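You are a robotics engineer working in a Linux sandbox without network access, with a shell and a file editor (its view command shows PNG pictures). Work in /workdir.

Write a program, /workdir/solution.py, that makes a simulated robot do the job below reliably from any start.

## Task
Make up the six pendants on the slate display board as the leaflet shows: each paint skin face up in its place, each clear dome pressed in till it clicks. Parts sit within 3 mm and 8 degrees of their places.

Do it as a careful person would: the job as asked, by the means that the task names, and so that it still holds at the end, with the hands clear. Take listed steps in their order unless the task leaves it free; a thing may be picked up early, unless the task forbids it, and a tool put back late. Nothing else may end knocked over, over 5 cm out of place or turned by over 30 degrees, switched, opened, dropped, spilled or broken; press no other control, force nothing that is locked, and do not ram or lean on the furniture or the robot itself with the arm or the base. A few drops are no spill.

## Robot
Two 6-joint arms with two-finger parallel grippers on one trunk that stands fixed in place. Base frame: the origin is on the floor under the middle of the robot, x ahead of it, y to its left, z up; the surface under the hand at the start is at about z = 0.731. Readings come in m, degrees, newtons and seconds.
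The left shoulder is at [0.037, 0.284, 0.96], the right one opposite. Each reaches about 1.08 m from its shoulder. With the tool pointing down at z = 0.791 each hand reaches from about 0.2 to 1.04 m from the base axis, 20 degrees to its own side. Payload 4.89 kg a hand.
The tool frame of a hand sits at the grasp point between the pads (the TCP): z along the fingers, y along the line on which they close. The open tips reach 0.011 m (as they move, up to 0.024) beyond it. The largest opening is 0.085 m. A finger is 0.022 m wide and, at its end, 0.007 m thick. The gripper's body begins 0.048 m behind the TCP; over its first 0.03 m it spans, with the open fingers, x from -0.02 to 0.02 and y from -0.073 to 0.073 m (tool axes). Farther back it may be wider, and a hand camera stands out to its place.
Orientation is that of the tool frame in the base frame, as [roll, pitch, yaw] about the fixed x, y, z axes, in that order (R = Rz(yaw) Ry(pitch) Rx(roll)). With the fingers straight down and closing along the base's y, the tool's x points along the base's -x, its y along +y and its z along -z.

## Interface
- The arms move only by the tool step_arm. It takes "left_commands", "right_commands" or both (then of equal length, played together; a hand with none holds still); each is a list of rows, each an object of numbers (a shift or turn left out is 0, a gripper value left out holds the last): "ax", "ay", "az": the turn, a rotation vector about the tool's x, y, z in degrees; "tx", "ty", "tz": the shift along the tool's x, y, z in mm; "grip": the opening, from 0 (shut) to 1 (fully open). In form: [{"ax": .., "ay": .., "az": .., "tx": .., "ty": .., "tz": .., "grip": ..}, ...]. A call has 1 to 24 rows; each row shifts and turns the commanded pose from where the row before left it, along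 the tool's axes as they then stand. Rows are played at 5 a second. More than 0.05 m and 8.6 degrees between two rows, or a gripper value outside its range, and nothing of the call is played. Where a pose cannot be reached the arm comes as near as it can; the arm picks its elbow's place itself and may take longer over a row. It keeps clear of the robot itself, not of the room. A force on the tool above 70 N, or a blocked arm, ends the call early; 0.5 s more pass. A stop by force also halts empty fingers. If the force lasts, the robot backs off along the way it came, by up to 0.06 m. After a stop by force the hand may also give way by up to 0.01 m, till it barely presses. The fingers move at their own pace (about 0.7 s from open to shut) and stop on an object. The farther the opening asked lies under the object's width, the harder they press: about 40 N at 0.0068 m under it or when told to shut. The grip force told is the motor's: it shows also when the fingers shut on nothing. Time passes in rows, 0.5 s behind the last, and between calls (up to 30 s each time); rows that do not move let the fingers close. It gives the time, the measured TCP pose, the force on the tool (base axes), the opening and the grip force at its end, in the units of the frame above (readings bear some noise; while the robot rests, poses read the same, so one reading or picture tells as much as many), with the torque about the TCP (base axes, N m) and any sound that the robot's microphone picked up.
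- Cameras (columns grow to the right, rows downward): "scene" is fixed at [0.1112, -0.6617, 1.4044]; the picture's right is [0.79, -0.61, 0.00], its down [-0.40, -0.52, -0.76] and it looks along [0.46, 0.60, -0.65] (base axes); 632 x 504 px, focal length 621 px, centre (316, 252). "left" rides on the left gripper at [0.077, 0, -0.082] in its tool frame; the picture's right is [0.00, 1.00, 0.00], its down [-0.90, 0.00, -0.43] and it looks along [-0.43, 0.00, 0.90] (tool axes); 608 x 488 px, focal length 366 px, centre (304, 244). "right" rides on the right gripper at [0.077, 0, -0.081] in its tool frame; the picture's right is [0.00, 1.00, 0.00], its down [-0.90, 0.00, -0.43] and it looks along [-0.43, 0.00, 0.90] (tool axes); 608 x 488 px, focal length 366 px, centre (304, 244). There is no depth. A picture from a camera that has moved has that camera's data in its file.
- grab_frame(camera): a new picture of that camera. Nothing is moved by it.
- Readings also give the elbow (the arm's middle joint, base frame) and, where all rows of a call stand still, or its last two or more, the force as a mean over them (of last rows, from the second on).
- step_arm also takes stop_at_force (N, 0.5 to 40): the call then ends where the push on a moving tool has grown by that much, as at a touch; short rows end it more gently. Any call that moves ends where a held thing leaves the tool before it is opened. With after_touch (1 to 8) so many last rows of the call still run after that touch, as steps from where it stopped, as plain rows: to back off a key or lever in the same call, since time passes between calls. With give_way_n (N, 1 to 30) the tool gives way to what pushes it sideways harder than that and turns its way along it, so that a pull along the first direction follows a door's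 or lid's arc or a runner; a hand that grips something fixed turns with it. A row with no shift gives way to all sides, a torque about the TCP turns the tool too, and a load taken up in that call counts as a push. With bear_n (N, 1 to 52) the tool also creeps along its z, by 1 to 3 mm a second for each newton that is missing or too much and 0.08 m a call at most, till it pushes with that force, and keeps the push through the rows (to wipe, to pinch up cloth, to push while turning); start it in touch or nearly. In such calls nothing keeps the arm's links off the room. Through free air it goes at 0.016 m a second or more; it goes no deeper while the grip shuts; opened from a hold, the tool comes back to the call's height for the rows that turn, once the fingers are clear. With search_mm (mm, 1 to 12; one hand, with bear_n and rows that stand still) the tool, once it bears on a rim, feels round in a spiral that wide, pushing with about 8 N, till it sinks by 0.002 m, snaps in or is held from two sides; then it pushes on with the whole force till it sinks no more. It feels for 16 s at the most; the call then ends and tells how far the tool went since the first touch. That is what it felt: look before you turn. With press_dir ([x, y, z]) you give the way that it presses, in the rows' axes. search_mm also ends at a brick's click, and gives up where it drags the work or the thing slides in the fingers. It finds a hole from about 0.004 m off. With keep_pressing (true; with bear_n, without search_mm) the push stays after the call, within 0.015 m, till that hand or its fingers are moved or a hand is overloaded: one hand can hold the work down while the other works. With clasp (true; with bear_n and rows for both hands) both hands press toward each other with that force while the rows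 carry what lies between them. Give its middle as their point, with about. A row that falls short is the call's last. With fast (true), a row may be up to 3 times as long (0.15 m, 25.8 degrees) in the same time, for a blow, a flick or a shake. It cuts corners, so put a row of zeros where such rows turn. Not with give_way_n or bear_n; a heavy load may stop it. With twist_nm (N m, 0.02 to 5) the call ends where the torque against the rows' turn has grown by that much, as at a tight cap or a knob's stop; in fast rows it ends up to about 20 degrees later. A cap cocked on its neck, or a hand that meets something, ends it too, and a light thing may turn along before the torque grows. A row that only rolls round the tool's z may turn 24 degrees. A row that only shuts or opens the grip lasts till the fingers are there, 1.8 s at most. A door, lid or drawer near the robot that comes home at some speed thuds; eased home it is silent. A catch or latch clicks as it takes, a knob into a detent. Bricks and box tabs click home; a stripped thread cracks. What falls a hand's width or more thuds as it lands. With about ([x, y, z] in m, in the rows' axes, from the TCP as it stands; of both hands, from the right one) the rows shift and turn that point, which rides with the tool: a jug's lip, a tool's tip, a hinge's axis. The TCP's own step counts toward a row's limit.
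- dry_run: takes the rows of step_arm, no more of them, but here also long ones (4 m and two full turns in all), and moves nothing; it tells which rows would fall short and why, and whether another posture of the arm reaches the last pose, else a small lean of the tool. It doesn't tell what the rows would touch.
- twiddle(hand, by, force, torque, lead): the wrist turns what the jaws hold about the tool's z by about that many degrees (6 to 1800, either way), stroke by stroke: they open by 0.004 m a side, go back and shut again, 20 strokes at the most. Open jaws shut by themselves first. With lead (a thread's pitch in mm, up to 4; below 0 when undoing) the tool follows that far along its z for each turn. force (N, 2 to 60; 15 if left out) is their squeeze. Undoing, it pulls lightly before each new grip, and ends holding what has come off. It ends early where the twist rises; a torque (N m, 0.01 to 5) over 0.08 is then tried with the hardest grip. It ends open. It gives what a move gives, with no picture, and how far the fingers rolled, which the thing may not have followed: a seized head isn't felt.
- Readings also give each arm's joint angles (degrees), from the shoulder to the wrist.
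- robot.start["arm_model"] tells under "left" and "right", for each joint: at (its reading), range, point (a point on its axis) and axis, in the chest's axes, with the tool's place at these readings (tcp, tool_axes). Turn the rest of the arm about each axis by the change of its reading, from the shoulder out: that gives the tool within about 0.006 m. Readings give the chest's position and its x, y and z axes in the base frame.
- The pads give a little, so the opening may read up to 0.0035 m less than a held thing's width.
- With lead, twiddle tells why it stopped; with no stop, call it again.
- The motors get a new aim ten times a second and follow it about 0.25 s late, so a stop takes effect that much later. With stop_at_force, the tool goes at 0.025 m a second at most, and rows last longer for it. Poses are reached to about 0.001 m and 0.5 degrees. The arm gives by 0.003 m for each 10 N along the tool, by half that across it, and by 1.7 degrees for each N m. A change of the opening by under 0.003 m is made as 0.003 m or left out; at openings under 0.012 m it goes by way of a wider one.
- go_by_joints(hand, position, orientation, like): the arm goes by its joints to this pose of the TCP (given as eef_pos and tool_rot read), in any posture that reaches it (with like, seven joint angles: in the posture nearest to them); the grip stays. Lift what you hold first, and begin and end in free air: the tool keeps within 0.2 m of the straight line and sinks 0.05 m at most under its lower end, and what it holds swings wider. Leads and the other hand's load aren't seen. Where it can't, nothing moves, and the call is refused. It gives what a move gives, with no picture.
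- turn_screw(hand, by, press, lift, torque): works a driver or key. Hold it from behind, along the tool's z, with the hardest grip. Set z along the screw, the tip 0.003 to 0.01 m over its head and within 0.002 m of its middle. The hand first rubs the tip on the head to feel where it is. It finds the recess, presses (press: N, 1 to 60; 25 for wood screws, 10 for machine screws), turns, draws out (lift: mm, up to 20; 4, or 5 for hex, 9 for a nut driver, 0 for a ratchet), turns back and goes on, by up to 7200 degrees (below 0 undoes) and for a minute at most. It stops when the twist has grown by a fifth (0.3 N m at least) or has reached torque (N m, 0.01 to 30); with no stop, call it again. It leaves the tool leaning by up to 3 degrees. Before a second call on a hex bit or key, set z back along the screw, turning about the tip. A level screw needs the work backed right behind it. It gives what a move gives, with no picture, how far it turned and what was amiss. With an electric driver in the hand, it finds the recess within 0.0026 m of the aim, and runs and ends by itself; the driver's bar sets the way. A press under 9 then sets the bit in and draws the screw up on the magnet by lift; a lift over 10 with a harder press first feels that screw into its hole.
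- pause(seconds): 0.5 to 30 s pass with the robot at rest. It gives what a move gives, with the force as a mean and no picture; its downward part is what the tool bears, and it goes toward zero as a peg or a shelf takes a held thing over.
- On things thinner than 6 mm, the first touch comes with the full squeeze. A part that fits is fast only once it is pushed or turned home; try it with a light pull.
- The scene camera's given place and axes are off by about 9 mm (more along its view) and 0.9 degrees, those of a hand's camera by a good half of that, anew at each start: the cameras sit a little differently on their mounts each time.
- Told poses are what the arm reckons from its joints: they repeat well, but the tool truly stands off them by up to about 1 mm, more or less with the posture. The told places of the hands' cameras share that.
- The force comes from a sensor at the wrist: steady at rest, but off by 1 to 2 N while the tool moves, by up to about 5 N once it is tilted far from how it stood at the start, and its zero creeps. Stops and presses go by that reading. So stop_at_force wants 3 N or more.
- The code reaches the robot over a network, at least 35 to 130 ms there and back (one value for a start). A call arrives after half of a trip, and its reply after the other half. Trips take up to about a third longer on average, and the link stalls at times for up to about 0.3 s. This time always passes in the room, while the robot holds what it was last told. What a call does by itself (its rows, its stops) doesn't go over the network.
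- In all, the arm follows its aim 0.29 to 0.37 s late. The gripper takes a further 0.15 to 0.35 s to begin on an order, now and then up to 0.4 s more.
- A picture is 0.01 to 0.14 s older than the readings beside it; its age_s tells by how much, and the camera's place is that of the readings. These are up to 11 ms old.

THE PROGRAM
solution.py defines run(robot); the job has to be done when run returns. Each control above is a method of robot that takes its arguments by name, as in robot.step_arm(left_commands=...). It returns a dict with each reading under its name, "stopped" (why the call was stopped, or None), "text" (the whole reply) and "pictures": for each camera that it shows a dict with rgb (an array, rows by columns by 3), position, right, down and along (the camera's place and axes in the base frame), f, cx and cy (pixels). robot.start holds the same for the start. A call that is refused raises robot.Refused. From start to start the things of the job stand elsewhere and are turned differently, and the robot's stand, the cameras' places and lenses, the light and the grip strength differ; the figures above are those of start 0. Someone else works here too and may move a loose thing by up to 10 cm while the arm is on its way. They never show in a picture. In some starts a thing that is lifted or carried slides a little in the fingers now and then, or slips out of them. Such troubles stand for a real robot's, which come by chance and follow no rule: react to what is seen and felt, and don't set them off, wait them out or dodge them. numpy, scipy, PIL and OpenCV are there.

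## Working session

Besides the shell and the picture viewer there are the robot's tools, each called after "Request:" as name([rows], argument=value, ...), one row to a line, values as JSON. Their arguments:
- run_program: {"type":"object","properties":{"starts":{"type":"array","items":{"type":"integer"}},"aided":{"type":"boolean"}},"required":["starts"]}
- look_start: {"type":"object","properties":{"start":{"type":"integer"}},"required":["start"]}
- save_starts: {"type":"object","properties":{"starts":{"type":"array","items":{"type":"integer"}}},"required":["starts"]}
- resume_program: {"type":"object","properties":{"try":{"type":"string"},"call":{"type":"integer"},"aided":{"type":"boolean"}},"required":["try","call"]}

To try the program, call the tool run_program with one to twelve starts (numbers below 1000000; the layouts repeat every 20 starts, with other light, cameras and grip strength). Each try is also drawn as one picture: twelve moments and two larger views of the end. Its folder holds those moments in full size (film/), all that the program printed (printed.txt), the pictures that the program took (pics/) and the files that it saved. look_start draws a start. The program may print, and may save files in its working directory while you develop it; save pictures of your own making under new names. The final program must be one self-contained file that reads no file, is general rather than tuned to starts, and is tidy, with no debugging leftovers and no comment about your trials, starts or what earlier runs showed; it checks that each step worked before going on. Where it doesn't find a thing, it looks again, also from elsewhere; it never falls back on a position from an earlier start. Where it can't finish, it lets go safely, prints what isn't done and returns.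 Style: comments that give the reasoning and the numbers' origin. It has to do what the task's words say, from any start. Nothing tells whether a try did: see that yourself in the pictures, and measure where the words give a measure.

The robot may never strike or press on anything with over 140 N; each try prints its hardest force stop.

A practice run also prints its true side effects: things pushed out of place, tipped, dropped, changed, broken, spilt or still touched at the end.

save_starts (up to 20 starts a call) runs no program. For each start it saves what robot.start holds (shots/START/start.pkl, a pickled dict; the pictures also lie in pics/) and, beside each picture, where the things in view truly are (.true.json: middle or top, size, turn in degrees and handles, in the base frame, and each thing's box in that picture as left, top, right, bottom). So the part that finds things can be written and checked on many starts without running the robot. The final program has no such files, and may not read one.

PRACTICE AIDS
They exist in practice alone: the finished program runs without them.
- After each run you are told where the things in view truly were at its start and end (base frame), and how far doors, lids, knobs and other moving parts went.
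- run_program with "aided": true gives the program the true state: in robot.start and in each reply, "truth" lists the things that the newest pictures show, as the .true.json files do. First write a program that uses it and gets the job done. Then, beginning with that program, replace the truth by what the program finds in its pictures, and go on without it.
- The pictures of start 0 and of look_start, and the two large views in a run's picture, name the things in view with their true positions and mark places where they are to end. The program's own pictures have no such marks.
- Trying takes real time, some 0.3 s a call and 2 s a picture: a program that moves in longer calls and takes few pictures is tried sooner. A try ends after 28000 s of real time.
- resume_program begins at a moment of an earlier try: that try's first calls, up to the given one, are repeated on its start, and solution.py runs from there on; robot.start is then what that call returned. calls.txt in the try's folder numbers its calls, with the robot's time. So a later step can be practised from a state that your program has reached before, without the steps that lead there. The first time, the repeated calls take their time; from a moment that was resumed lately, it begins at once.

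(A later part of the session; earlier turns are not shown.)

View /workdir/pics/a.png

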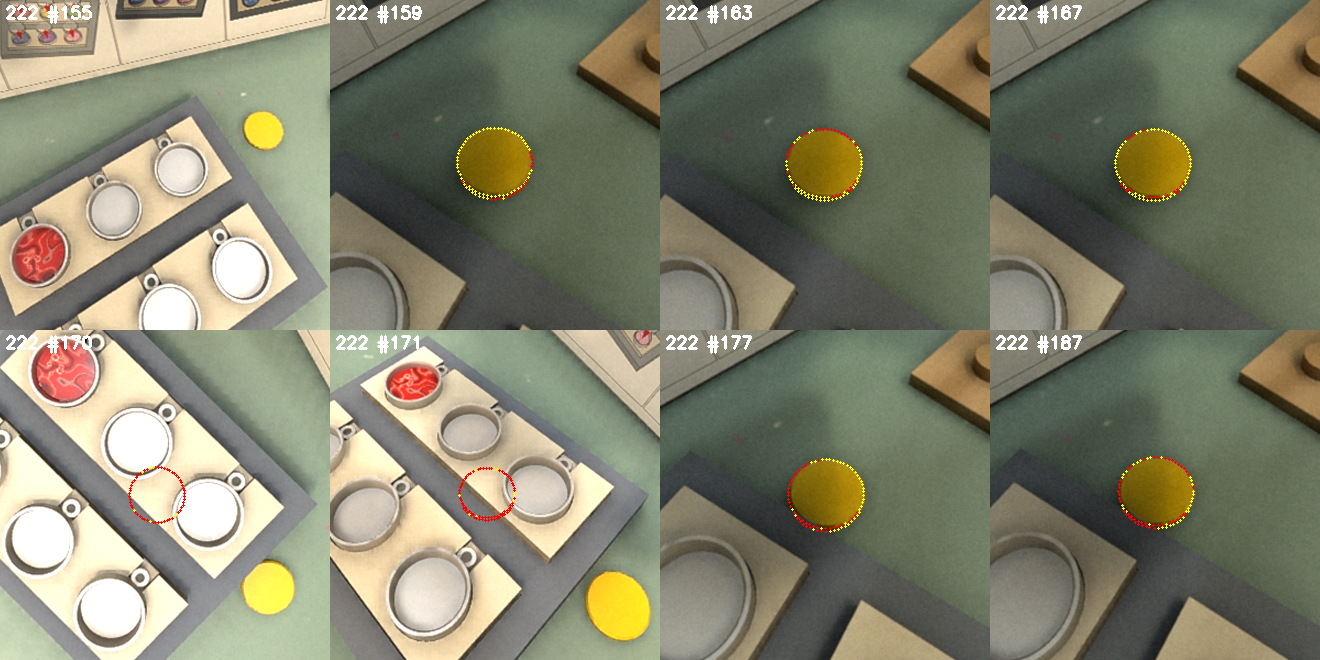

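```bash
cd /workdir; ls . src dev bak; wc -l src/*.py; cat src/p1.py
```

```text
.:
bak
dev
pics
runs
shots
solution.py
src
start0

bak:
src_018
src_024
src_025
src_025b
src_028

dev:
base0.py
base1.py
build.sh
c1.py
cals
e1.py
e2.py
e3.py
e4.py
e5.py
e6.py
e7.py
e8.py
e90.py
e91.py
e92.py
e93.py
ed.py
ev.sh
lg.sh
lint.py
locs
m1.py
m2.py
m3.py
m4.py
m5.py
meas.py
mkcal.py
mkloc.py
mkset.py
mksurv.py
mont.py
o0.txt
o1.txt
off.py
q.py
sets
sheet.py
sm.py
sol.py
survs
t1.py
t2.py
t20.py
t21.py
t22.py
t23.py
t24.py
t25.py
t26.py
t27.py
t28.py
t29.py
t3.py
t30.py
t31.py
t32.py
t33.py
t34.py
t35.py
t4.py
t40.py
t41.py
t42.py
t43.py
t44.py
t45.pkl
t45.py
t46.py
t47.py
t48.py
t5.py
t50.pkl
t50.py
t51.py
t52.py
t53.py
t54.py
t55.py
t56.py
t57.py
t58.py
t6.py
t60.py
t61.py
t62.py
t63.py
t64.py
t65.py
t66.py
t67.py
t68.py
t69.py
t7.py
t70.py
t71.py
t72.py
tk.py
tr.py
v.py
vc.py
vt.py
vz.py
z1.py
z2.py

src:
dbg.py
dbg_survey.py
p1.py
p2.py
p3.py
p4.py
p5.py
x_drop.py
x_dry.py
x_edge.py
x_flip.py
x_lean.py
x_pairs.py
x_probe.py
    87 src/dbg.py
    25 src/dbg_survey.py
   227 src/p1.py
   274 src/p2.py
   455 src/p3.py
   346 src/p4.py
   654 src/p5.py
    23 src/x_drop.py
    16 src/x_dry.py
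    26 src/x_edge.py
    21 src/x_flip.py
    23 src/x_lean.py
    15 src/x_pairs.py
     7 src/x_probe.py
  2199 total
"""Make up the six pendants on the slate display board.

The hands map the table with their cameras, calibrate those on a thing of known
shape, and then follow the leaflet: strips, bezels, paint skins, domes. Each part
goes through one loop: find it, measure it, grip it, measure it in the fingers,
seat it by feel, and look whether it sits. What goes wrong on the way only sends
the part round that loop again.

Lengths are in mm, angles in degrees and forces in N. A pose is a 4 x 4 matrix,
in the base frame unless said otherwise.
"""
import copy
import itertools
import operator

import cv2
import numpy as np
from numpy.linalg import inv, norm
from scipy import ndimage
from scipy.spatial.transform import Rotation


# ------------------------------------------------------------------ geometry

def pose(at=(0, 0, 0), turn=(0, 0, 0)):
    """The pose with this origin and this rotation vector."""
    matrix = np.eye(4)
    matrix[:3, :3] = cv2.Rodrigues(np.radians(np.asarray(turn, float)))[0]
    matrix[:3, 3] = at
    return matrix


def flat(x, y, z, yaw=0):
    return pose((x, y, z), (0, 0, yaw))


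def raised(where, height):
    return pose((0, 0, height)) @ where


def apply(where, points):
    return np.asarray(points, float) @ where[:3, :3].T + where[:3, 3]


def offset(start, end):
    """Shift and rotation vector from one pose to another, in the axes of the first."""
    step = inv(start) @ end
    return np.r_[step[:3, 3], Rotation.from_matrix(step[:3, :3]).as_rotvec(degrees=True)]


def nudged(where, step):
    """The reverse of offset."""
    return where @ pose(step[:3], step[3:])


def apart(one, other):
    """Distance between two poses as seen from above."""
    return norm(one[:2, 3] - other[:2, 3])


def yaw_of(where):
    return np.degrees(np.arctan2(-where[0, 1], where[1, 1]))


def tilt_of(where):
    return np.degrees(np.arccos(np.clip(where[2, 2], -1, 1)))


def wrapped(angle):
    return (angle + 180) % 360 - 180


def unit(vectors):
    return vectors / (norm(vectors, axis=-1, keepdims=True) + 1e-12)


# -------------------------------------------------------------------- shapes
# An edge is sampled as rows of point, tangent and facing; a sample can be seen
# from the side that it faces. A facing is given as (outward, upward).
# All sizes were measured on the kit, by fitting these edges to close pictures.

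TOP, BOTTOM, OUTSIDE = (0, 1), (0, -1), (1, -0.15)
CORNERS = np.array([(-1, -1), (1, -1), (1, 1), (-1, 1)])
OVERHEAD = np.array([0, 0, 1000])


def line(start, end, z, facing=TOP):
    """Samples of a level straight edge, with its outside to the right."""
    start, end = np.array([*start, z], float), np.array([*end, z], float)
    count = max(3, int(norm(end - start) / 4))
    along = unit(end - start)
    points = start + np.outer((np.arange(count) + 0.5) / count, end - start)
    faces = [along[1] * facing[0], -along[0] * facing[0], facing[1]]
    return np.c_[points, np.tile([*along, *faces], (count, 1))]


def rectangle(length, width, z, facing=TOP, y=0):
    corners = CORNERS * (length / 2, width / 2) + (0, y)
    return np.vstack([line(corners[i - 1], corners[i], z, facing) for i in range(4)])


def circle(radius, z, facing=TOP, centre=(0, 0), arc=(0, 360), count=60):
    angle = np.radians(arc[0] + (arc[1] - arc[0]) * (np.arange(count) + 0.5) / count)
    cos, sin, one = np.cos(angle), np.sin(angle), np.ones(count)
    return np.c_[centre[0] + radius * cos, centre[1] + radius * sin, z * one,
                 -sin, cos, 0 * one, facing[0] * cos, facing[0] * sin, facing[1] * one]


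def flanks(radius, low, high, eye):
    """The straight sides of a cylinder's silhouette, which show unless it is seen end on."""
    aside = radius * unit(np.cross(eye, (0, 0, 1)))
    heights = np.arange(low + 1, high, 1.5) if abs(unit(eye)[2]) < 0.6 else []
    samples = [(*(side * aside[:2]), z, 0, 0, 1, *eye) for side in (-1, 1) for z in heights]
    return np.reshape(samples, (-1, 9))


def puck(radius, low, high, *details):
    """The edges of a short cylinder, as a function of the eye that they are seen from."""
    above = np.vstack([circle(radius, high), circle(radius, low, OUTSIDE), *details])
    below = np.vstack([circle(radius, low, BOTTOM), circle(radius, high, (1, 0.15))])
    return lambda eye: np.r_[above if eye[2] > high else below, flanks(radius, low, high, eye)]


def dome_edges(eye):
    """A dome is a cylinder, 8 high, under a flattened cap. Being clear, it shows little
    more than its silhouette and its foot, whose far side the glass draws in a little."""
    sight = unit(eye - (0, 0, 6))
    across = unit(np.cross(sight, (1, 0.3, 0)))
    normals = circle(1, 0)[:, :2] @ [across, np.cross(sight, across)]
    normals, axes = normals[normals[:, 2] > 0], np.array([17.3, 17.3, 7])
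    cap = np.c_[axes * unit(axes * normals) + (0, 0, 8), np.cross(sight, normals),
                np.tile(sight, (len(normals), 1))]
    facing, far_radius = (TOP, 16) if eye[2] > 0 else (BOTTOM, 17)
    outer = np.degrees(np.arctan2(eye[1] * facing[1], eye[0] * facing[1]))
    return np.r_[cap, flanks(17.3, 0, 8, eye),
                 circle(17.3, 0, facing, arc=(outer - 90, outer + 90), count=30),
                 circle(far_radius, 0, facing, arc=(outer + 110, outer + 250), count=16)]


def facing_edges(edges, where, eye):
    """Those samples of a thing's edges that face an eye."""
    eye = apply(inv(where), eye)
    edges = edges(eye) if callable(edges) else edges
    return edges[np.sum(edges[:, 6:] * (eye - edges[:, :3]), axis=1) > 0]


class Shape:
    """A kind of thing. Its origin lies in the middle of its foot. It is measured by its
    edges; the outline holds those on its top, by which it is picked out in a wide view."""

    def __init__(self, name, size, edges):
        self.name, self.edges = name, edges
        self.length, self.width, self.height = size
        self.round = self.length == self.width
        self.middle = np.array([0, 0, self.height / 2])
        outline = edges(OVERHEAD) if callable(edges) else edges
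        self.outline = outline[outline[:, 2] == self.height]
        if self.round:
            rim = circle(self.width / 2, 0, count=20)[:, :2]
        else:
            corners = CORNERS * size[:2] / 2
            rim = np.vstack([np.linspace(corners[i - 1], corners[i], 5, False) for i in range(4)])
        self.hull = np.array([(x, y, z) for x, y in rim for z in (0, self.height)])

    def flipped(self, where):
        return where @ pose(self.middle, (0, 180, 0)) @ pose(-self.middle)

    def bottom(self, where):
        """Height of the lowest point at a pose."""
        return apply(where, self.hull)[:, 2].min()

    def distance(self, points):
        """Signed distance of points, given in the shape's frame, from its solid hull."""
        beyond = abs(points - self.middle) - np.array([self.length, self.width, self.height]) / 2
        if self.round:
            beyond = np.stack([norm(points[..., :2], axis=-1) - self.width / 2, beyond[..., 2]], -1)
        return norm(np.maximum(beyond, 0), axis=-1) + np.minimum(beyond.max(axis=-1), 0)


# Seats in the frame of what holds them. Slots and loops point along +y.
RECESSES = [flat(0, 40, 13), flat(0, -40, 13)]
POCKETS = [flat(x, -4, 10) for x in (-58, 0, 58)]
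SKIN_SEAT, DOME_SEAT = flat(0, 0, 3.5), flat(0, 0, 7.3)

BOARD = Shape("board", (210, 170, 18), np.vstack(
    [rectangle(210, 170, 18), rectangle(210, 170, 0, OUTSIDE)]
    + [rectangle(177.2, 59.2, 18, y=y) for y in (40, -40)]))
STRIP = Shape("strip", (176, 58, 14), np.vstack(
    [line(CORNERS[i - 1] * (88, 29), CORNERS[i] * (88, 29), 14) for i in range(3)]
    # The fourth side is broken by the slots, which lead into the three pockets.
    + [line((min(88, x + 22), 29), (max(-88, x - 22), 29), 14) for x in (-87, -29, 29, 87)]
    + [circle(20.6, 14, centre=(x, -4), arc=(112, 428), count=30) for x in (-58, 0, 58)]
    + [line((x + side, 17), (x + side, 28), 14) for x in (-58, 0, 58) for side in (-6.25, 6.25)]))
LOOP = np.vstack([circle(radius, z, facing, (0, 24.4), arc, count)
                  for z, facing in ((4.3, TOP), (1, BOTTOM))
                  for radius, arc, count in ((5.3, (-20, 200), 12), (2.75, (0, 360), 10))])
WALL = puck(20, 2, 12, circle(18.45, 12))


def floor_edges(eye):
    """As much of the edge of a bezel's floor as shows through its mouth."""
    floor = circle(17.5, 3.5, (-1, 0))
    in_mouth = floor[:, :2] + (eye[:2] - floor[:, :2]) * (12 - 3.5) / max(eye[2] - 3.5, 1)
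    return floor[norm(in_mouth, axis=1) < 18.45]


def cup_edges(eye):
    """A bezel without its loop."""
    return np.r_[WALL(eye), floor_edges(eye)]


BEZEL = Shape("bezel", (40, 40, 12), lambda eye: np.r_[cup_edges(eye), LOOP])
SKIN = Shape("skin", (34, 34, 4), puck(17, 0.6, 3.8))
DOME = Shape("dome", (34.6, 34.6, 15), dome_edges)
REST = Shape("skin rest", (188, 124, 10),
             np.r_[rectangle(188, 124, 10), rectangle(188, 124, 0, OUTSIDE)])
MAT = Shape("mat", (199, 135, 6),
            np.r_[rectangle(199, 135, 6, (-1, 0)), rectangle(199, 135, 0, (1, 0))])
POST = Shape("post", (20, 20, 19), circle(10, 19))  # the skins lie on six of these
POSTS = [flat(x, y, 0) for x in (-62, 0, 62) for y in (-31, 31)]
LEAFLET_WIDTH, LEAFLET_DEPTH, LEAFLET_HEIGHT = 424, 165, 275  # a wedge that leans back by 30

# The leaflet's view from above, with the loops up: rows from the top, then from the left.
COLOURS = [("red", "yellow", "green"), ("blue", "purple", "pink")]
# Hue of each paint, and of the wooden rest, as the hand cameras show it.
HUES = {"red": 5, "yellow": 46, "green": 107, "blue": 225, "purple": 277, "pink": 347}
WOOD_HUE = 32
```

```bash
cd /workdir; cat src/p2.py
```

```text
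# -------------------------------------------------------------------- vision

def tip_of(opening):
    """How far the tips stand beyond the TCP. They swing on links; fitted to touches."""
    return np.sqrt(57.5 ** 2 - (opening / 2 - 5.6) ** 2) - 33.3


def sample(image, pixels):
    """The image's values at an array of fractional (column, row) places."""
    grid = pixels.reshape(len(pixels), -1, 2).astype(np.float32)
    values = cv2.remap(image, grid, None, cv2.INTER_LINEAR)
    return values.reshape(pixels.shape[:-1] + image.shape[2:])


def greenness(logs):
    return logs[..., 1] - (logs[..., 0] + logs[..., 2]) / 2


class View:
    """One picture of a hand's camera."""

    DARK = 20  # grey levels added before the logarithm, so that grain in the dark stays small

    def __init__(self, picture, arm):
        self.arm, self.tool, self.rgb = arm, arm.pose, picture["rgb"]
        self.told = pose(np.array(picture["position"]) * 1000)
        axes = np.transpose([picture[axis] for axis in ("right", "down", "along")])
        self.told[:3, :3] = Rotation.from_matrix(axes).as_matrix()
        self.focus = picture["f"]
        self.centre = np.array([picture["cx"], picture["cy"]]) - 0.5
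        # In logarithms an edge is as strong in shadow as in light.
        self.levels = cv2.GaussianBlur(self.rgb.astype(np.float32), (0, 0), 0.7) + self.DARK
        self.logs = np.log(self.levels)
        self.grain = max(0.003, np.median(norm(np.diff(self.logs[::4], axis=1), axis=2)))
        self.clear = np.zeros(self.rgb.shape[:2], np.uint8)
        self.clear[4:-4, 4:-4] = 1
        # Boxes round each finger and its links; wider while the camera's place is unsure.
        half, tip, spare = arm.opening / 2, tip_of(arm.opening), 1 if arm.calibrated else 6
        for depth, across, along in ((11, (half, half + 9), (tip - 40, tip)),
                                     (8, (half + 5, half + 16), (tip - 42, tip - 8)),
                                     (15, (half + 3, half + 26), (-60, tip - 42))):
            for side in (-1, 1):
                box = itertools.product((-depth - spare, depth + spare),
                                        (side * (across[0] - spare), side * (across[1] + spare)),
                                        (along[0], along[1] + spare))
                self.blank(self.clear, apply(self.tool, list(box)))

    @property
    def camera(self):
        return self.told @ self.arm.mount_error

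    @property
    def eye(self):
        return self.camera[:3, 3]

    def project(self, points, camera=None):
        camera = self.camera if camera is None else camera
        local = (points - camera[:3, 3]) @ camera[:3, :3]
        return self.centre + self.focus * local[..., :2] / np.maximum(local[..., 2:], 5)

    def blank(self, mask, points):
        """Strike the convex hull of these points from a mask."""
        cv2.fillConvexPoly(mask, cv2.convexHull(np.int32(np.round(self.project(points)))), 0)

    def without(self, things, edges_only=False):
        """This view with things masked, for measuring what lies behind them; or with only
        their edges masked, so that those are not taken for another's."""
        other, mask = copy.copy(self), np.ones_like(self.clear)
        for thing in things:
            pieces = [thing.shape.hull]
            if edges_only:
                pieces = [edge[:3] + np.outer((-1, 1), edge[3:6])
                          for edge in facing_edges(thing.shape.edges, thing.pose, self.eye)]
            for piece in pieces:
                self.blank(mask, apply(thing.pose, piece))
        margin = np.ones((5, 5) if edges_only else (7, 7), np.uint8)
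        other.clear = self.clear & cv2.erode(mask, margin)
        return other

    def shows(self, points):
        return sample(self.clear, self.project(points)) > 0

    def slid(self, where, rise):
        """A pose moved along the line of sight, so that it shows at the same place."""
        sight = self.eye - where[:3, 3]
        return pose(sight * rise / sight[2]) @ where

    def colour(self, where, radius, z):
        """Median colour on a disc about a pose's axis: hue, saturation and logarithms."""
        points = apply(where, np.vstack([circle(radius * share, z, count=30)[:, :3]
                                         for share in (0.3, 0.6, 0.8, 1)]))
        shown = self.shows(points)
        logs = np.median(sample(self.logs, self.project(points[shown | ~shown.any()])), axis=0)
        rgb = np.maximum(np.exp(logs) - self.DARK, 1)
        hue, saturation, _ = cv2.cvtColor(rgb[None, None], cv2.COLOR_RGB2HSV)[0, 0]
        return hue, saturation, logs

    def streaks(self, where, z, mirroring=False):
        """How far fine bright streaks stand out of the grain on a disc about a pose's axis."""
        disc = np.vstack([circle(radius, z, count=8 * radius)[:, :3] for radius in range(1, 13)])
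        pixels, grey = self.project(apply(where, disc)), self.logs.mean(axis=2)
        kernel = cv2.getStructuringElement(cv2.MORPH_ELLIPSE, (7, 7))
        bright = cv2.morphologyEx(grey, cv2.MORPH_TOPHAT, kernel)
        dark = cv2.morphologyEx(grey, cv2.MORPH_BLACKHAT, kernel)
        if mirroring:  # a flat face shows a lamp as a broad patch, whose ragged rim is no streak
            patch = cv2.dilate(grey - bright, kernel, iterations=4)
            bright[(bright > 0.1) & (patch > grey - 0.08)] = 0
        return np.percentile(sample(bright, pixels), 97) - np.percentile(sample(dark, pixels), 80)


class Trace:
    """Where a view shows the edges that are expected at a pose.

    slide lets the whole pattern shift by so many pixels first, which keeps
    single samples from settling on a parallel edge. window is how far, in
    pixels, each sample then looks for itself.
    """

    STEP = 0.5  # pixels between the samples across an edge

    def __init__(self, view, edges, where, window=0.7, slide=0):
        edges = facing_edges(edges, where, view.eye)
        points = apply(where, edges[:, :3])
        used = view.shows(points) if len(edges) else np.zeros(0, bool)
        self.view, self.points = view, edges[used, :3]
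        self.share, self.score = used.sum() / max(1, len(edges)), 0.0
        self.usable = used.sum() >= 8
        if not self.usable:
            return
        pixels = view.project(points[used])
        along = unit(view.project(apply(where, self.points + 0.1 * edges[used, 3:6])) - pixels)
        self.normals = along[:, ::-1] * (1, -1)
        reach = np.ceil(slide + 2 * window + 2)
        across = np.arange(-reach, reach + 0.1, self.STEP)
        patch = sample(view.levels, pixels[:, None, None]
                       + across[:, None, None] * self.normals[:, None, None]
                       + np.array([-1.5, 0, 1.5])[:, None] * along[:, None, None])
        patch /= patch.mean(axis=(1, 2), keepdims=True)
        profile = patch.mean(axis=2)
        slope = norm(profile[:, 2:] - profile[:, :-2], axis=2) + 1e-9
        sideways = norm(patch[:, 1:-1, 2] - patch[:, 1:-1, 0], axis=2) / 3
        across = across[1:-1]
        # An edge counts fully once it stands clear of the grain and runs the right way.
        merit = slope ** 2 / (slope ** 2 + view.grain ** 2 + 4 * sideways ** 2)
        rows, expected = np.arange(len(pixels)), np.zeros(len(pixels))
        if slide:
            ridge = merit * (slope / ndimage.maximum_filter1d(slope, 7, axis=1)) ** 2
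            shifts = np.mgrid[-slide:slide + 1, -slide:slide + 1].reshape(2, -1).T
            moves = shifts[norm(shifts, axis=1) <= slide] @ self.normals.T
            cells = np.round((moves - across[0]) / self.STEP).astype(int)
            expected = moves[np.argmax(ridge[rows, cells].sum(axis=1))]
        crest = np.zeros(slope.shape, bool)
        crest[:, 1:-1] = (slope[:, 1:-1] >= slope[:, :-2]) & (slope[:, 1:-1] > slope[:, 2:])
        liking = crest * merit * np.exp(-0.5 * ((across - expected[:, None]) / (1.5 * window)) ** 2)
        best = np.clip(np.argmax(liking, axis=1), 1, len(across) - 2)
        before, peak, after = (slope[rows, best + i] for i in (-1, 0, 1))
        vertex = (after - before) / np.maximum(2 * (2 * peak - before - after), 1e-9)
        found = across[best] + self.STEP * np.clip(vertex, -1, 1)
        self.targets = pixels + found[:, None] * self.normals
        nearness = np.exp(-0.5 * ((found - expected) / window) ** 2)
        self.weights = (crest * merit)[rows, best] * nearness
        self.score = float(self.weights.mean())

    def misfit(self, where, camera=None):
        """Weighted distances from the edges. Errors along an edge are not independent,
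        so that a view counts like 40 samples with 0.3 pixels of noise."""
        pixels = self.view.project(apply(where, self.points), camera)
        scale = np.sqrt(self.weights * min(1, 40 / len(pixels))) / 0.3
        return scale * np.sum((pixels - self.targets) * self.normals, axis=1)


def improve(residuals, values):
    """One Gauss-Newton step."""
    now = residuals(values)
    slopes = np.transpose([(residuals(values + step) - now) / 0.01
                           for step in 0.01 * np.eye(len(values))])
    return values - np.linalg.lstsq(slopes, now, rcond=None)[0]


# How far a fit may stray from its guess: shifts and turns in the thing's own axes.
LYING = np.array([20, 20, 0.2, 0.3, 0.3, 20])
LEVEL = np.array([20, 20, 15, 0.5, 0.5, 20])
FREE = np.array([20, 20, 15, 15, 15, 20])
SCORE = operator.itemgetter(1)  # of what fit returns
CHANCE = 0.42  # the score that grain and clutter can reach; a thing in plain view has 0.7 or more


def fit(views, edges, guess, leeway, slide=4):
    """The pose near a guess at which the edges lie on those of the views, and a
    score from 0 to 1: the share of them that the views bear out."""
    def placed(values):
        return guess @ pose(values[:3], (*values[3:5], 0)) @ flat(0, 0, 0, values[5])

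    def sized(values):
        return placed(values) @ np.diag([1 + values[6] / 100] * 3 + [1])

    # Light and blur make things seem up to half a percent larger or smaller than they are.
    found, leeway = np.zeros(7), np.r_[leeway, 0.4]
    plan = facing_edges(edges, np.eye(4), OVERHEAD)
    if np.allclose(np.sum(plan[:, :2] * plan[:, 3:5], axis=1), 0):
        leeway[5] = 0.01  # rings show no turn
    for window in (2, 1.5, 1.2, 1, 0.7, 0.7):
        traces = [Trace(view, edges, sized(found), window, slide) for view in views]
        traces, slide = [trace for trace in traces if trace.usable], 0
        if not traces:
            return guess, 0.0
        found = improve(lambda values: np.concatenate(
            [trace.misfit(sized(values)) for trace in traces] + [values / leeway]), found)
    return placed(found), np.prod([trace.score for trace in traces]) ** (1 / len(traces))


def edge_map(view, grid, cell):
    """The edges of a view, redrawn on a level grid of points. Their directions are given
    as doubled angles, so that it doesn't matter which side is the brighter."""
    pixels, height = view.project(grid), view.eye[2] - grid[0, 0, 2]
    # Beyond some 55 degrees from the vertical, things are too distorted to be matched.
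    clear = sample(view.clear, pixels) * (norm(grid - view.eye, axis=2) < 1.75 * height)
    clear = cv2.erode(clear, np.ones((3, 3), np.uint8))
    blur = max(0.3, 0.5 * cell * view.focus / height)
    logs = sample(cv2.GaussianBlur(view.logs, (0, 0), blur), pixels)
    dx, dy = cv2.Scharr(logs, -1, 0, 1), cv2.Scharr(logs, -1, 1, 0)
    energy = np.sum(dx * dx + dy * dy, axis=2)
    floor = 3 * np.percentile(energy[clear > 0], 40) + 1e-6 if clear.any() else 1
    doubled = np.dstack([np.sum(dx * dx - dy * dy, axis=2), np.sum(2 * dx * dy, axis=2)])
    return np.float32(doubled * (clear / (energy + floor))[..., None])


def edge_pattern(view, edges, where, pivot, half, cell):
    """How edges at a pose would show in an edge map through the pivot, half cells round it."""
    edges, sight = facing_edges(edges, where, view.eye), view.eye - apply(where, pivot)
    flatten = where[:3, :3].T @ np.r_[np.eye(2), [-sight[:2] / sight[2]]]
    cells = np.round((edges[:, :3] - pivot) @ flatten / cell).astype(int)
    cells = np.clip(cells, -half, half) + half
    tx, ty = unit(edges[:, 3:6] @ flatten).T
    pattern = np.zeros((2 * half + 1, 2 * half + 1, 2), np.float32)
    np.add.at(pattern, tuple(cells.T), np.c_[ty * ty - tx * tx, -2 * tx * ty] / max(1, len(edges)))
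    return pattern


def search(views, edges, place, spread, heights, turns, cell):
    """Poses, the best first, at which edges agree with all views: within spread of a
    place, at any of these heights and turned in any of these ways."""
    points = facing_edges(edges, np.eye(4), OVERHEAD)[:, :3]
    pivot = np.array([0, 0, points[:, 2].mean()])
    half, reach = int(1.1 * norm(points - pivot, axis=1).max() / cell) + 2, int(spread / cell)
    steps = cell * np.arange(-reach - half, reach + half + 1)
    grid = np.dstack(np.broadcast_arrays(place[0] + steps[:, None], place[1] + steps, pivot[2]))
    turns = [turn @ pose(-pivot) for turn in turns]
    middle = pose((*place[:2], np.mean(heights) + pivot[2]))
    patterns = [np.dstack([edge_pattern(view, edges, middle @ turn, pivot, half, cell)
                           for view in views]) for turn in turns]
    best, which = [], []
    for z in heights:
        seen = np.dstack([edge_map(view, grid + (0, 0, z), cell) for view in views]) / len(views)
        scores = np.array([cv2.matchTemplate(seen, pattern, cv2.TM_CCORR) for pattern in patterns])
        best.append(scores.max(axis=0))
        which.append(scores.argmax(axis=0))
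    best = np.array(best)
    peaks = np.argwhere((best > 0.22) & (best == ndimage.maximum_filter(best, (5, 9, 9))))
    return [pose(grid[i + half, j + half] + (0, 0, heights[k])) @ turns[which[k][i, j]]
            for k, i, j in peaks[np.argsort(-best[tuple(peaks.T)])]]


def loop_score(views, where):
    """How well the better view shows a bezel's loop; its wall may hide it from the other."""
    return max(Trace(view, LOOP, where, 0.8, 1).score for view in views)


def turned_to_loop(views, where):
    """A bezel's pose, turned about its axis to where the views show the loop, and how well."""
    turns = (where @ flat(0, 0, 0, yaw) for yaw in range(0, 360, 3))
    return max(((turned, loop_score(views, turned)) for turned in turns), key=SCORE)
```

```bash
cd /workdir; cat src/p3.py
```

```text
# ----------------------------------------------------------------- the table

class Thing:
    """Something that was seen on the table."""

    SPREAD = 22  # how far off a place from one distant view may be

    def __init__(self, shape, where, colour=None):
        self.shape, self.pose, self.colour = shape, where, colour
        self.seated, self.level = False, True
        self.spread = self.SPREAD  # how far it may lie from that pose
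        self.sighting = np.inf  # distance of the best look at it so far
        self.failures = []  # the arms that have had trouble with it

    @property
    def middle(self):
        return apply(self.pose, self.shape.middle)

    def distance(self, points):
        return self.shape.distance(apply(inv(self.pose), points))

    def beside(self, points):
        """Distance of points from the thing as seen from above; negative over it."""
        local = (points[..., :2] - self.middle[:2]) @ flat(0, 0, 0, yaw_of(self.pose))[:2, :2]
        if self.shape.round:
            return norm(local, axis=-1) - self.shape.width / 2
        return (abs(local) - (self.shape.length / 2, self.shape.width / 2)).max(axis=-1)

    @property
    def overturned(self):
        return tilt_of(self.pose) > 50

    @property
    def top(self):
        return self.pose[2, 3] + self.shape.height


def least_glare(views, where):
    return max(views, key=lambda view: view.colour(where, 12, SKIN.height)[1])


def paint_of(views, where):
    """The name of the paint on a disc at this pose, or None if it shows none."""
    hue, saturation, _ = least_glare(views, where).colour(where, 12, SKIN.height)
    name = min(HUES, key=lambda paint: abs(wrapped(hue - HUES[paint])))
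    if name in ("red", "pink"):  # near in hue, but pink is the paler
        name = "red" if wrapped(hue) + 30 * (saturation - 0.5) > -1 else "pink"
    # The table is a dull green and bare wood a dull yellow, so those two must be vivid.
    vivid = saturation > {"green": 0.36, "yellow": 0.6}.get(name, 0.25)
    return name if vivid and abs(wrapped(hue - HUES[name])) < min(25, abs(hue - WOOD_HUE)) else None


def pattern_of(view, where):
    """Spectrum of a skin's marbling along rings, without the slow changes that light makes."""
    rings = apply(where, [circle(radius, SKIN.height, count=180)[:, :3] for radius in range(4, 16)])
    spectrum = np.fft.rfft(sample(view.logs, view.project(rings)).mean(axis=2))
    spectrum[:, :3] = 0
    return unit(spectrum)


def wrong_side(views, shape, where):
    """Whether views show the other side of a round part than this pose turns to them.
    Both sides have much the same outline, but a bezel's face is hollow, a skin's marbled,
    and a dome's glints. Only views that look at a side fairly squarely can tell."""
    facing = np.array([unit(view.eye - where[:3, 3]) @ where[:3, 2] for view in views])
    side = np.sign(max(facing, key=abs))
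    views = list(itertools.compress(views, side * facing > (0.5 if shape is SKIN else 0.78)))
    face = where if side > 0 else shape.flipped(where)
    if shape is BEZEL:
        shown = any(Trace(view, floor_edges, face, 1, 1).score > 0.52 for view in views)
    else:  # the limits lie midway between what faces and backs measure
        limit = 0.023 if shape is SKIN else 0.047
        shown = any(view.streaks(face, shape.height / 2, shape is DOME) > limit for view in views)
    return bool(views) and shown != (side > 0)


def tilted(tilts, ways):
    """Turns by these tilts toward all sides; a tilt of 90 goes so many ways."""
    return [flat(0, 0, 0, way) @ pose(turn=(tilt, 0, 0)) for tilt in tilts
            for way in np.linspace(0, 360, max(1, int(ways * np.sin(np.radians(tilt)))), False)]


class Table:
    """What is known of the table, its walls and all that stands on it."""

    CELL = 5

    def __init__(self):
        self.z = 735.0  # about as the brief gives it; measured once the board is found
        xs, ys = np.arange(-100, 1500, self.CELL), np.arange(-1400, 1400, self.CELL)
        self.cells = np.stack(np.meshgrid(xs, ys, indexing="ij"), axis=-1).astype(float)
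        self.seen = np.zeros(self.cells.shape[:2], bool)
        self.green = self.seen.copy()
        self.bare = np.zeros(self.seen.shape)  # distance to where the top was not seen green
        self.frame = np.eye(4)  # x runs from the front edge to the back wall
        self.low, self.high = np.full(2, -2000.0), np.full(2, 2000.0)  # its corners in that frame
        self.leaflets = []
        self.surveyed = False
        self.things = []

    def all(self, shape):
        return [thing for thing in self.things if thing.shape is shape]

    def forget(self, thing):
        if thing in self.things:
            self.things.remove(thing)

    # -- room to move

    def chart(self, view):
        """Add a view from high up to the map of the green top, and outline the top anew."""
        points = np.dstack([self.cells, np.full(self.seen.shape, self.z)])
        pixels = view.project(points)
        shown = (sample(view.clear, pixels) > 0) & ((points - view.eye) @ view.camera[:3, 2] > 50)
        shown &= norm(points - view.eye, axis=2) < 2.2 * (view.eye[2] - self.z)
        logs = sample(cv2.GaussianBlur(view.logs, (0, 0), 1.2), pixels)
        # Walls, floor and paper are beige or brown: more red than green, under any colour cast.
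        green = shown & (greenness(logs) > 0.055) & (logs[..., 1] > logs[..., 0] + 0.01)
        self.seen |= shown
        self.green |= ndimage.binary_opening(green)
        self.bare = ndimage.distance_transform_edt(ndimage.binary_closing(self.green, iterations=5),
                                                   self.CELL)
        patches, _ = ndimage.label(self.green)
        sizes = np.bincount(patches.ravel())
        top = self.cells[self.green & (sizes[patches] > 400)]
        if len(top) == 0:
            return
        hull = cv2.convexHull(np.float32(top))[:, 0]
        # The top is far longer than deep, so it is narrowest straight across.
        yaw = min(np.arange(-60, 60, 0.5), key=lambda a: np.ptp(hull @ flat(0, 0, 0, a)[:2, 0]))
        self.frame = flat(0, 0, 0, yaw)
        local = hull @ self.frame[:2, :2]
        self.low, self.high = local.min(axis=0), local.max(axis=0)

    def find_leaflets(self):
        """Find the leaflets by their lower edges: green before and beside, none behind."""
        explained = self.green.copy()
        for thing in self.things:
            if not thing.shape.round:
                explained |= thing.beside(self.cells) < 8
        evidence = np.float32(self.seen) - 2 * np.float32(explained & self.seen)
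        evidence[(self.cells @ self.frame[:2, 0] < self.low[0] + 50)] = -1
        span = np.arange(-250, 251, self.CELL)
        around = np.stack(np.meshgrid(span, span, indexing="ij"), axis=-1)
        yaws, scores = yaw_of(self.frame) + np.arange(-16, 17, 2), []
        for yaw in yaws:
            behind, aside = np.moveaxis(around @ flat(0, 0, 0, yaw)[:2, :2], 2, 0)
            inner = (behind >= 0) & (behind < 30) & (abs(aside) < LEAFLET_WIDTH / 2)
            outer = (behind >= -15) & (behind < 30) & (abs(aside) < LEAFLET_WIDTH / 2 + 25)
            outer &= ~inner
            scores.append(np.minimum(cv2.filter2D(evidence, -1, inner / inner.sum()),
                                     -cv2.filter2D(evidence, -1, outer / outer.sum())))
        best, self.leaflets = np.max(scores, axis=0), []
        while best.max() > 0.4:
            peak = np.unravel_index(np.argmax(best), best.shape)
            yaw = yaws[np.argmax([score[peak] for score in scores])]
            self.leaflets.append(flat(*self.cells[peak], 0, yaw))
            local = (self.cells - self.cells[peak]) @ self.leaflets[-1][:2, :2]
            best[(abs(local) < (100, LEAFLET_WIDTH)).all(axis=2)] = 0

    def leaflet_distance(self, points):
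        distance = np.full(points.shape[:-1], np.inf)
        slant = np.hypot(LEAFLET_DEPTH, LEAFLET_HEIGHT)
        for leaflet in self.leaflets:
            x, y, z = np.moveaxis(apply(inv(raised(leaflet, self.z)), points), -1, 0)
            face = (z * LEAFLET_DEPTH - x * LEAFLET_HEIGHT) / slant
            side = np.max([face, z - LEAFLET_HEIGHT, x - LEAFLET_DEPTH - 50], axis=0)
            end = abs(y) - LEAFLET_WIDTH / 2
            distance = np.minimum(distance, np.where((side > 0) & (end > 0), np.hypot(side, end),
                                                     np.maximum(side, end)))
        return distance

    def room(self, points):
        """Distance of points from all that is tall. Beyond the known top there is taken
        to be wall, except on the robot's side."""
        x, y, z = np.moveaxis(apply(inv(self.frame), points), -1, 0)
        distance = np.min([self.high[0] - x, self.high[1] - y, y - self.low[1],
                           self.leaflet_distance(points)], axis=0)
        return distance if self.surveyed else np.minimum(distance, z - self.z - LEAFLET_HEIGHT)

    def lattice(self, spacing, border):
        """Evenly spread points on the top."""
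        axes = [np.linspace(low + border, high - border,
                            max(1, int(np.ceil((high - low - 2 * border) / spacing)) + 1))
                for low, high in zip(self.low, self.high)]
        return apply(self.frame, [(x, y, self.z) for x, y in itertools.product(*axes)])

    def bareness(self, points, part):
        """How far round points the top is known to be bare, but for this part."""
        cells = np.moveaxis(points[..., :2] - self.cells[0, 0], -1, 0) / self.CELL
        # Seen at a slant, things hide some 15 mm of bare top behind them.
        charted = ndimage.map_coordinates(self.bare, cells, order=0) + 15
        listed = [thing.beside(points) for thing in self.things if thing is not part]
        return np.min([charted] + listed, axis=0)

    def avoid(self, place):
        """Note that the top is not bare at a place after all."""
        self.bare = np.minimum(self.bare, norm(self.cells - place[:2], axis=2))

    def free_spots(self, part):
        """Places where a part can lie in any turn, with room for the fingers or to tumble."""
        radius = norm(part.shape.hull[0, :2]) + (50 if part.overturned else 25)
        spots = self.lattice(30, radius + (60 if part.overturned else 20))
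        return spots[self.bareness(spots, part) > radius]

    def neighbours(self, part):
        """All that could be in the hand's way at a part."""
        posts = [Thing(POST, rest.pose @ post) for rest in self.all(REST) for post in POSTS]
        return [thing for thing in self.things + posts
                if thing is not part and thing.beside(part.middle) < part.shape.length / 2 + 100]

    # -- things

    def supports(self, shape, place):
        """The heights at which a part could lie level at this place, the likeliest first."""
        beneath = [thing for thing in self.things
                   if thing.shape.length > max(50, shape.length) and thing.beside(place) < 4]
        heights = [self.z + POST.height for thing in beneath
                   if shape is SKIN and thing.shape is REST]
        for thing in sorted(beneath, key=lambda thing: -thing.top):
            heights.append(thing.top)
            if thing.beside(place) < -4:
                return heights
        return heights + [self.z]

    def settle(self, view, shape, point):
        """Fit a round part that shows at a point of one view, taking it to lie level."""
        edges, rim = (cup_edges, 11) if shape is BEZEL else (shape.edges, 4)
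        guess = view.slid(pose(point), self.supports(shape, point)[0] + rim - point[2])
        return fit([view], edges, raised(guess, -rim), LYING + (0, 0, 2, 0, 0, 0), 8)

    def gap_under(self, shape, where):
        """How far a part at this pose would float over the nearest support, or sink into it."""
        return min((shape.bottom(where) - height
                    for height in self.supports(shape, apply(where, shape.middle))), key=abs)

    def matches(self, views, part, turns, leeway, finer=None):
        """The poses, with score and paint, at which views show a part in one of some turns.
        Where those are only a rough sieve, the finer ones are tried on what they find."""
        shape, finds, tried = part.shape, [], []
        edges = cup_edges if shape is BEZEL else shape.edges
        # Its like, known to be another, must not pass for it; nor any ring for a dome.
        rivals = [thing for thing in self.things if thing is not part
                  and (thing.shape is shape or shape is DOME and thing.shape.round)]
        if finer:  # seen on edge, a ring is easily mimicked by straight edges
            fixed = [thing for thing in self.things if thing.seated or not thing.shape.round]
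            views = [view.without(fixed, edges_only=True) for view in views]

        def vacant(where, depth=14):
            """Whether the part can be there: in no other's place, and sunk in by depth at most."""
            middle = apply(where, shape.middle)
            if shape.round and self.gap_under(shape, where) < -depth:
                return False
            return all(norm(thing.middle - middle) > 13 and thing.distance(middle) > 0
                       for thing in rivals)

        def promise(start):
            return sum(Trace(view, edges, start, 1, 6).score for view in views)

        def fitted(start):
            where, score = fit(views, edges, start, leeway, 3 if finer else 7)
            if shape is DOME and leeway is LEVEL:
                # It has much the same outline either way up, but only one way at a likely height.
                score -= 0.015 * np.clip(abs(self.gap_under(shape, where)) - 1.5, 0, 4)
            return where, score

        # A strip looks much the same when shifted by a pocket, so the search must cover that.
        spread, cell = (part.spread, 1) if shape.round else (part.spread + 60, 2.5)
        guesses = search(views, edges, part.middle, spread, self.z + np.arange(-5, 48, 2.5 * cell),
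                         turns[::1 + len(turns) // 200], cell)
        for guess in filter(vacant, guesses):
            middle = apply(guess, shape.middle)
            if len(tried) == 5 or finer and any(norm(middle - other) < 14 for other in tried):
                continue
            tried.append(middle)
            if finer:
                heights = middle[2] - shape.middle[2] + np.arange(-8, 9, 2)
                starts = (search(views, edges, middle, 12, heights, finer, cell) + [guess])[:2]
                starts += [shape.flipped(start) for start in starts]
            else:
                starts = [pose(middle) @ turn @ pose(-shape.middle) for turn in turns]
                starts = [guess] * (len(turns) > 4) + sorted(starts, key=promise, reverse=True)[:4]
            where, score = max(map(fitted, starts), key=SCORE)
            if shape.round and wrong_side(views, shape, where):
                other = fitted(shape.flipped(where))
                # In the hand's shadow a dome does not glint, so a much better outline prevails.
                shaded = shape is DOME and tilt_of(where) < 90 and other[1] < score - 0.15
                where, score = (where, score) if shaded else other
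            paint = paint_of(views, where) if shape is SKIN else None
            if shape is BEZEL and score > CHANCE:
                where, loop = turned_to_loop(views, where)
                where = fit(views, BEZEL.edges, where, leeway, 0)[0]
                score *= loop > 0.5 or abs(where[2, 2]) < 0.3  # on edge, it may hide its loop
            # Pockets are 4 deep; an empty one looks like the back of a part that lies deeper.
            possible = vacant(where, 9 if tilt_of(where) < 50 else 6.5)
            if possible and (paint or shape is not SKIN) and score > (0.5 if finer else CHANCE):
                finds.append((where, score - (paint != part.colour), paint))
        return finds

    def locate(self, views, part):
        """Measure a part in views from several sides; says whether it is there. Two views do
        for one that lies level or askew. One that stands on edge takes three."""
        shape, finds = part.shape, []
        for twin in self.all(shape) if part.level else []:
            if twin is not part and not twin.seated and twin.distance(part.middle) < 0:
                self.forget(twin)  # what overlaps it is the same part, listed twice
        if shape.round:
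            groups = [(tilted((0, 180), 1), LEVEL), (tilted(range(10, 51, 10), 25), FREE),
                      (tilted((65, 90, 120, 150), 16), FREE,
                       tilted((64, 77, 105, 120, 135, 150), 25) + tilted((90,), 60))]
        else:
            level = [flat(0, 0, 0, yaw_of(part.pose) + turn / 2)
                     for turn in range(-part.spread, part.spread, 6)]
            askew = [turn @ pose(turn=(roll, pitch, 0)) for roll in range(-36, 37, 12)
                     for pitch in (0, 4, -4, 8, -8) for turn in level]
            groups = [(level, LEVEL), (askew, FREE)]
        # With more freedom anything fits a little better, which must not count.
        for group, handicap in zip(groups[:len(views)], (0, 0.06, 0.06)):
            if all(score < 0.72 - handicap for _, score, _ in finds):
                finds += [(where, score - handicap, paint)
                          for where, score, paint in self.matches(views, part, *group)]
        if not finds:
            return False
        part.pose, _, part.colour = max(finds, key=SCORE)
        part.spread, part.sighting, part.level = Thing.SPREAD, 0, tilt_of(part.pose) < 3
        if shape.round:
            self.bed(part)
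        return True

    def bed(self, part):
        """Decide whether a round part lies level. If so, what it lies on tells its height
        better than the views do."""
        shape = part.shape
        level = (flat(*part.middle, yaw_of(part.pose)) @ pose(turn=(0, 180 * part.overturned, 0))
                 @ pose(-shape.middle))
        gap, slack = self.gap_under(shape, level), 1
        # Glass is measured roughly: among the pockets there is no telling, while
        # clear of all edges it can only lie level.
        if shape is DOME and any(strip.beside(part.middle) <= 0 for strip in self.all(STRIP)):
            slack = 0
        elif shape is DOME and all(thing is part or abs(thing.beside(part.middle)) > 18
                                   for thing in self.things):
            slack = 2.5
        part.level = tilt_of(inv(level) @ part.pose) < 5 * slack ** 2 and abs(gap) < 2 * slack
        if part.level:
            part.pose = raised(level, -gap)

    def enter(self, view, shape, where, colour=None):
        """Note a sighting, as a thing already known if it can be that one."""
        single = shape in (BOARD, REST, MAT)
        known = [thing for thing in self.all(shape) if single or apart(thing.pose, where) < 25]
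        thing = known[0] if known else Thing(shape, where, colour)
        if not known:
            self.things.append(thing)
        if single and where[:3, 1] @ thing.pose[:3, 1] < 0:
            where = where @ flat(0, 0, 0, 180)  # they look the same both ways round
        sighting = norm(view.eye - where[:3, 3]) * (1 if view.arm.calibrated else 3)
        # A place is good to about a hundredth of the distance; beyond that, the thing has moved.
        moved = single and norm(offset(thing.pose, where)) > 0.015 * sighting
        if not thing.seated and (sighting < thing.sighting or moved):
            thing.pose, thing.colour, thing.sighting = where, colour, sighting
        return thing

    def scan(self, view, outline, z, yaws, cell):
        """Poses, the best first, at which a level outline shows anywhere in a view."""
        height, ahead = view.eye[2] - z, view.camera[:3, 2]
        place = view.eye + 0.8 * height * ahead
        turns = [flat(0, 0, 0, yaw) for yaw in yaws]
        return search([view], outline, place, height, [z], turns, cell)

    def spot_large(self, view):
        """Find the board, the strips, the skin rest and the mat in a view."""
        found = []
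        for shape in (BOARD, STRIP, REST, MAT):
            ways = 2 if shape is STRIP else 1
            guesses = self.scan(view, shape.outline, self.z, np.arange(0, 180 * ways, 3), 3.2)
            for guess in guesses[:3 * ways]:
                if any(thing.beside(guess[:3, 3]) < 0 for thing in found
                       if shape is not STRIP or thing.shape is STRIP):
                    continue
                where, score = max((fit([view], shape.edges, view.slid(guess, rise), LEVEL)
                                    for rise in (0, -12, 12)), key=SCORE)
                hue, saturation, logs = view.colour(where, 20, shape.height)
                wooden = saturation > 0.3 and abs(hue - WOOD_HUE) < 15
                dark = logs.mean() < np.median(view.logs[view.clear > 0]) - 0.1 and not wooden
                # A bare rectangle is easily mimicked, so it must fit well and have its colour.
                plain = {REST: wooden and score > 0.75, MAT: dark and score > 0.8}
                if plain.get(shape, score > 0.7) and Trace(view, shape.edges, where).share > 0.7:
                    if self.surveyed and shape is not STRIP:
                        where = flat(*view.slid(where, self.z - where[2, 3])[:3, 3], yaw_of(where))
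                    found.append(self.enter(view, shape, where))
        return found

    def identify(self, view, point):
        """Tell which round part shows at a point, if any: its shape, pose and paint."""
        where = pose(point)
        if paint_of([view], raised(where, -SKIN.height)):
            found, score = self.settle(view, SKIN, point)
            paint = paint_of([view], found)
            return (SKIN, found, paint) if paint and score > 0.4 else None
        cup, cup_score = self.settle(view, BEZEL, point)
        # Glass shows the colour of what is under it; a bezel is grey and has its loop.
        inside = greenness(view.colour(where, 11, 0)[2])
        outside = greenness(sample(view.logs, view.project(apply(where, circle(26, 0)[:, :3]))))
        opaque = inside < 0.4 * np.percentile(outside, 15) and np.percentile(outside, 15) > 0.055
        if cup_score > CHANCE:
            cup, loop = turned_to_loop([view], cup)
            if opaque or cup_score + loop > 1.25:
                return BEZEL, cup, None
        found, score = self.settle(view, DOME, point)
        return (DOME, found, None) if score > 0.52 and not opaque else None

    def spot_round(self, view):
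        """Find the loose bezels, skins and domes in a view."""
        cell, found = max(0.8, (view.eye[2] - self.z) / 330), []
        # Rings of several sizes, for the three kinds lying higher or lower than 12 mm.
        rings = [ring for radius in (17, 18.5, 20, 21.5)
                 for ring in self.scan(view, circle(radius, 0), self.z + 12, [0], cell)[:20]]
        # Pockets, and parts that sit in them, are rings too.
        taken = [apply(strip.pose @ pocket, (0, 0, 4)) for strip in self.all(STRIP)
                 for pocket in POCKETS]
        taken += [apply(thing.pose, (0, 0, 10)) for thing in self.all(BEZEL) if thing.seated]
        taken = [(point, 12) for point in taken]
        for ring in rings:
            point = ring[:3, 3]
            local, sight = apply(inv(self.frame), point)[:2], unit(view.eye - point)
            if (any(norm(np.cross(other - point, sight)) < gap for other, gap in taken)
                    or (local < self.low - 10).any() or (local > self.high + 10).any()
                    or self.leaflet_distance(np.linspace(point, view.eye, 40)).min() < 8
                    or not view.shows(apply(ring, BEZEL.hull * (1, 1, 0))).all()):
                continue
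            identity = self.identify(view, point)
            taken.append((point, 26 if identity else 3))
            if identity:
                found.append(self.enter(view, *identity))
        return found

    def spot(self, view, large=True, keep=None):
        """Bring the things up to date with a view. A loose part is dropped from the
        list when a good look at its place no longer shows it."""
        found = (self.spot_large(view) if large else []) + self.spot_round(view)
        for thing in list(self.things):
            shape = thing.shape
            if thing is keep or thing.seated or not (shape.round or shape is STRIP and large):
                continue
            replaced = any(other.sighting < thing.sighting and apart(thing.pose, other.pose) < 20
                           for other in self.things if other.shape.round and shape.round)
            sight = view.eye - thing.pose[:3, 3]
            plain = (norm(sight) < 295 + shape.length and sight[2] > 0.85 * norm(sight)
                     and thing.level and view.shows(apply(thing.pose, shape.hull * 1.1)).all())
            if replaced or plain and thing not in found:
                self.forget(thing)
        return found
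```

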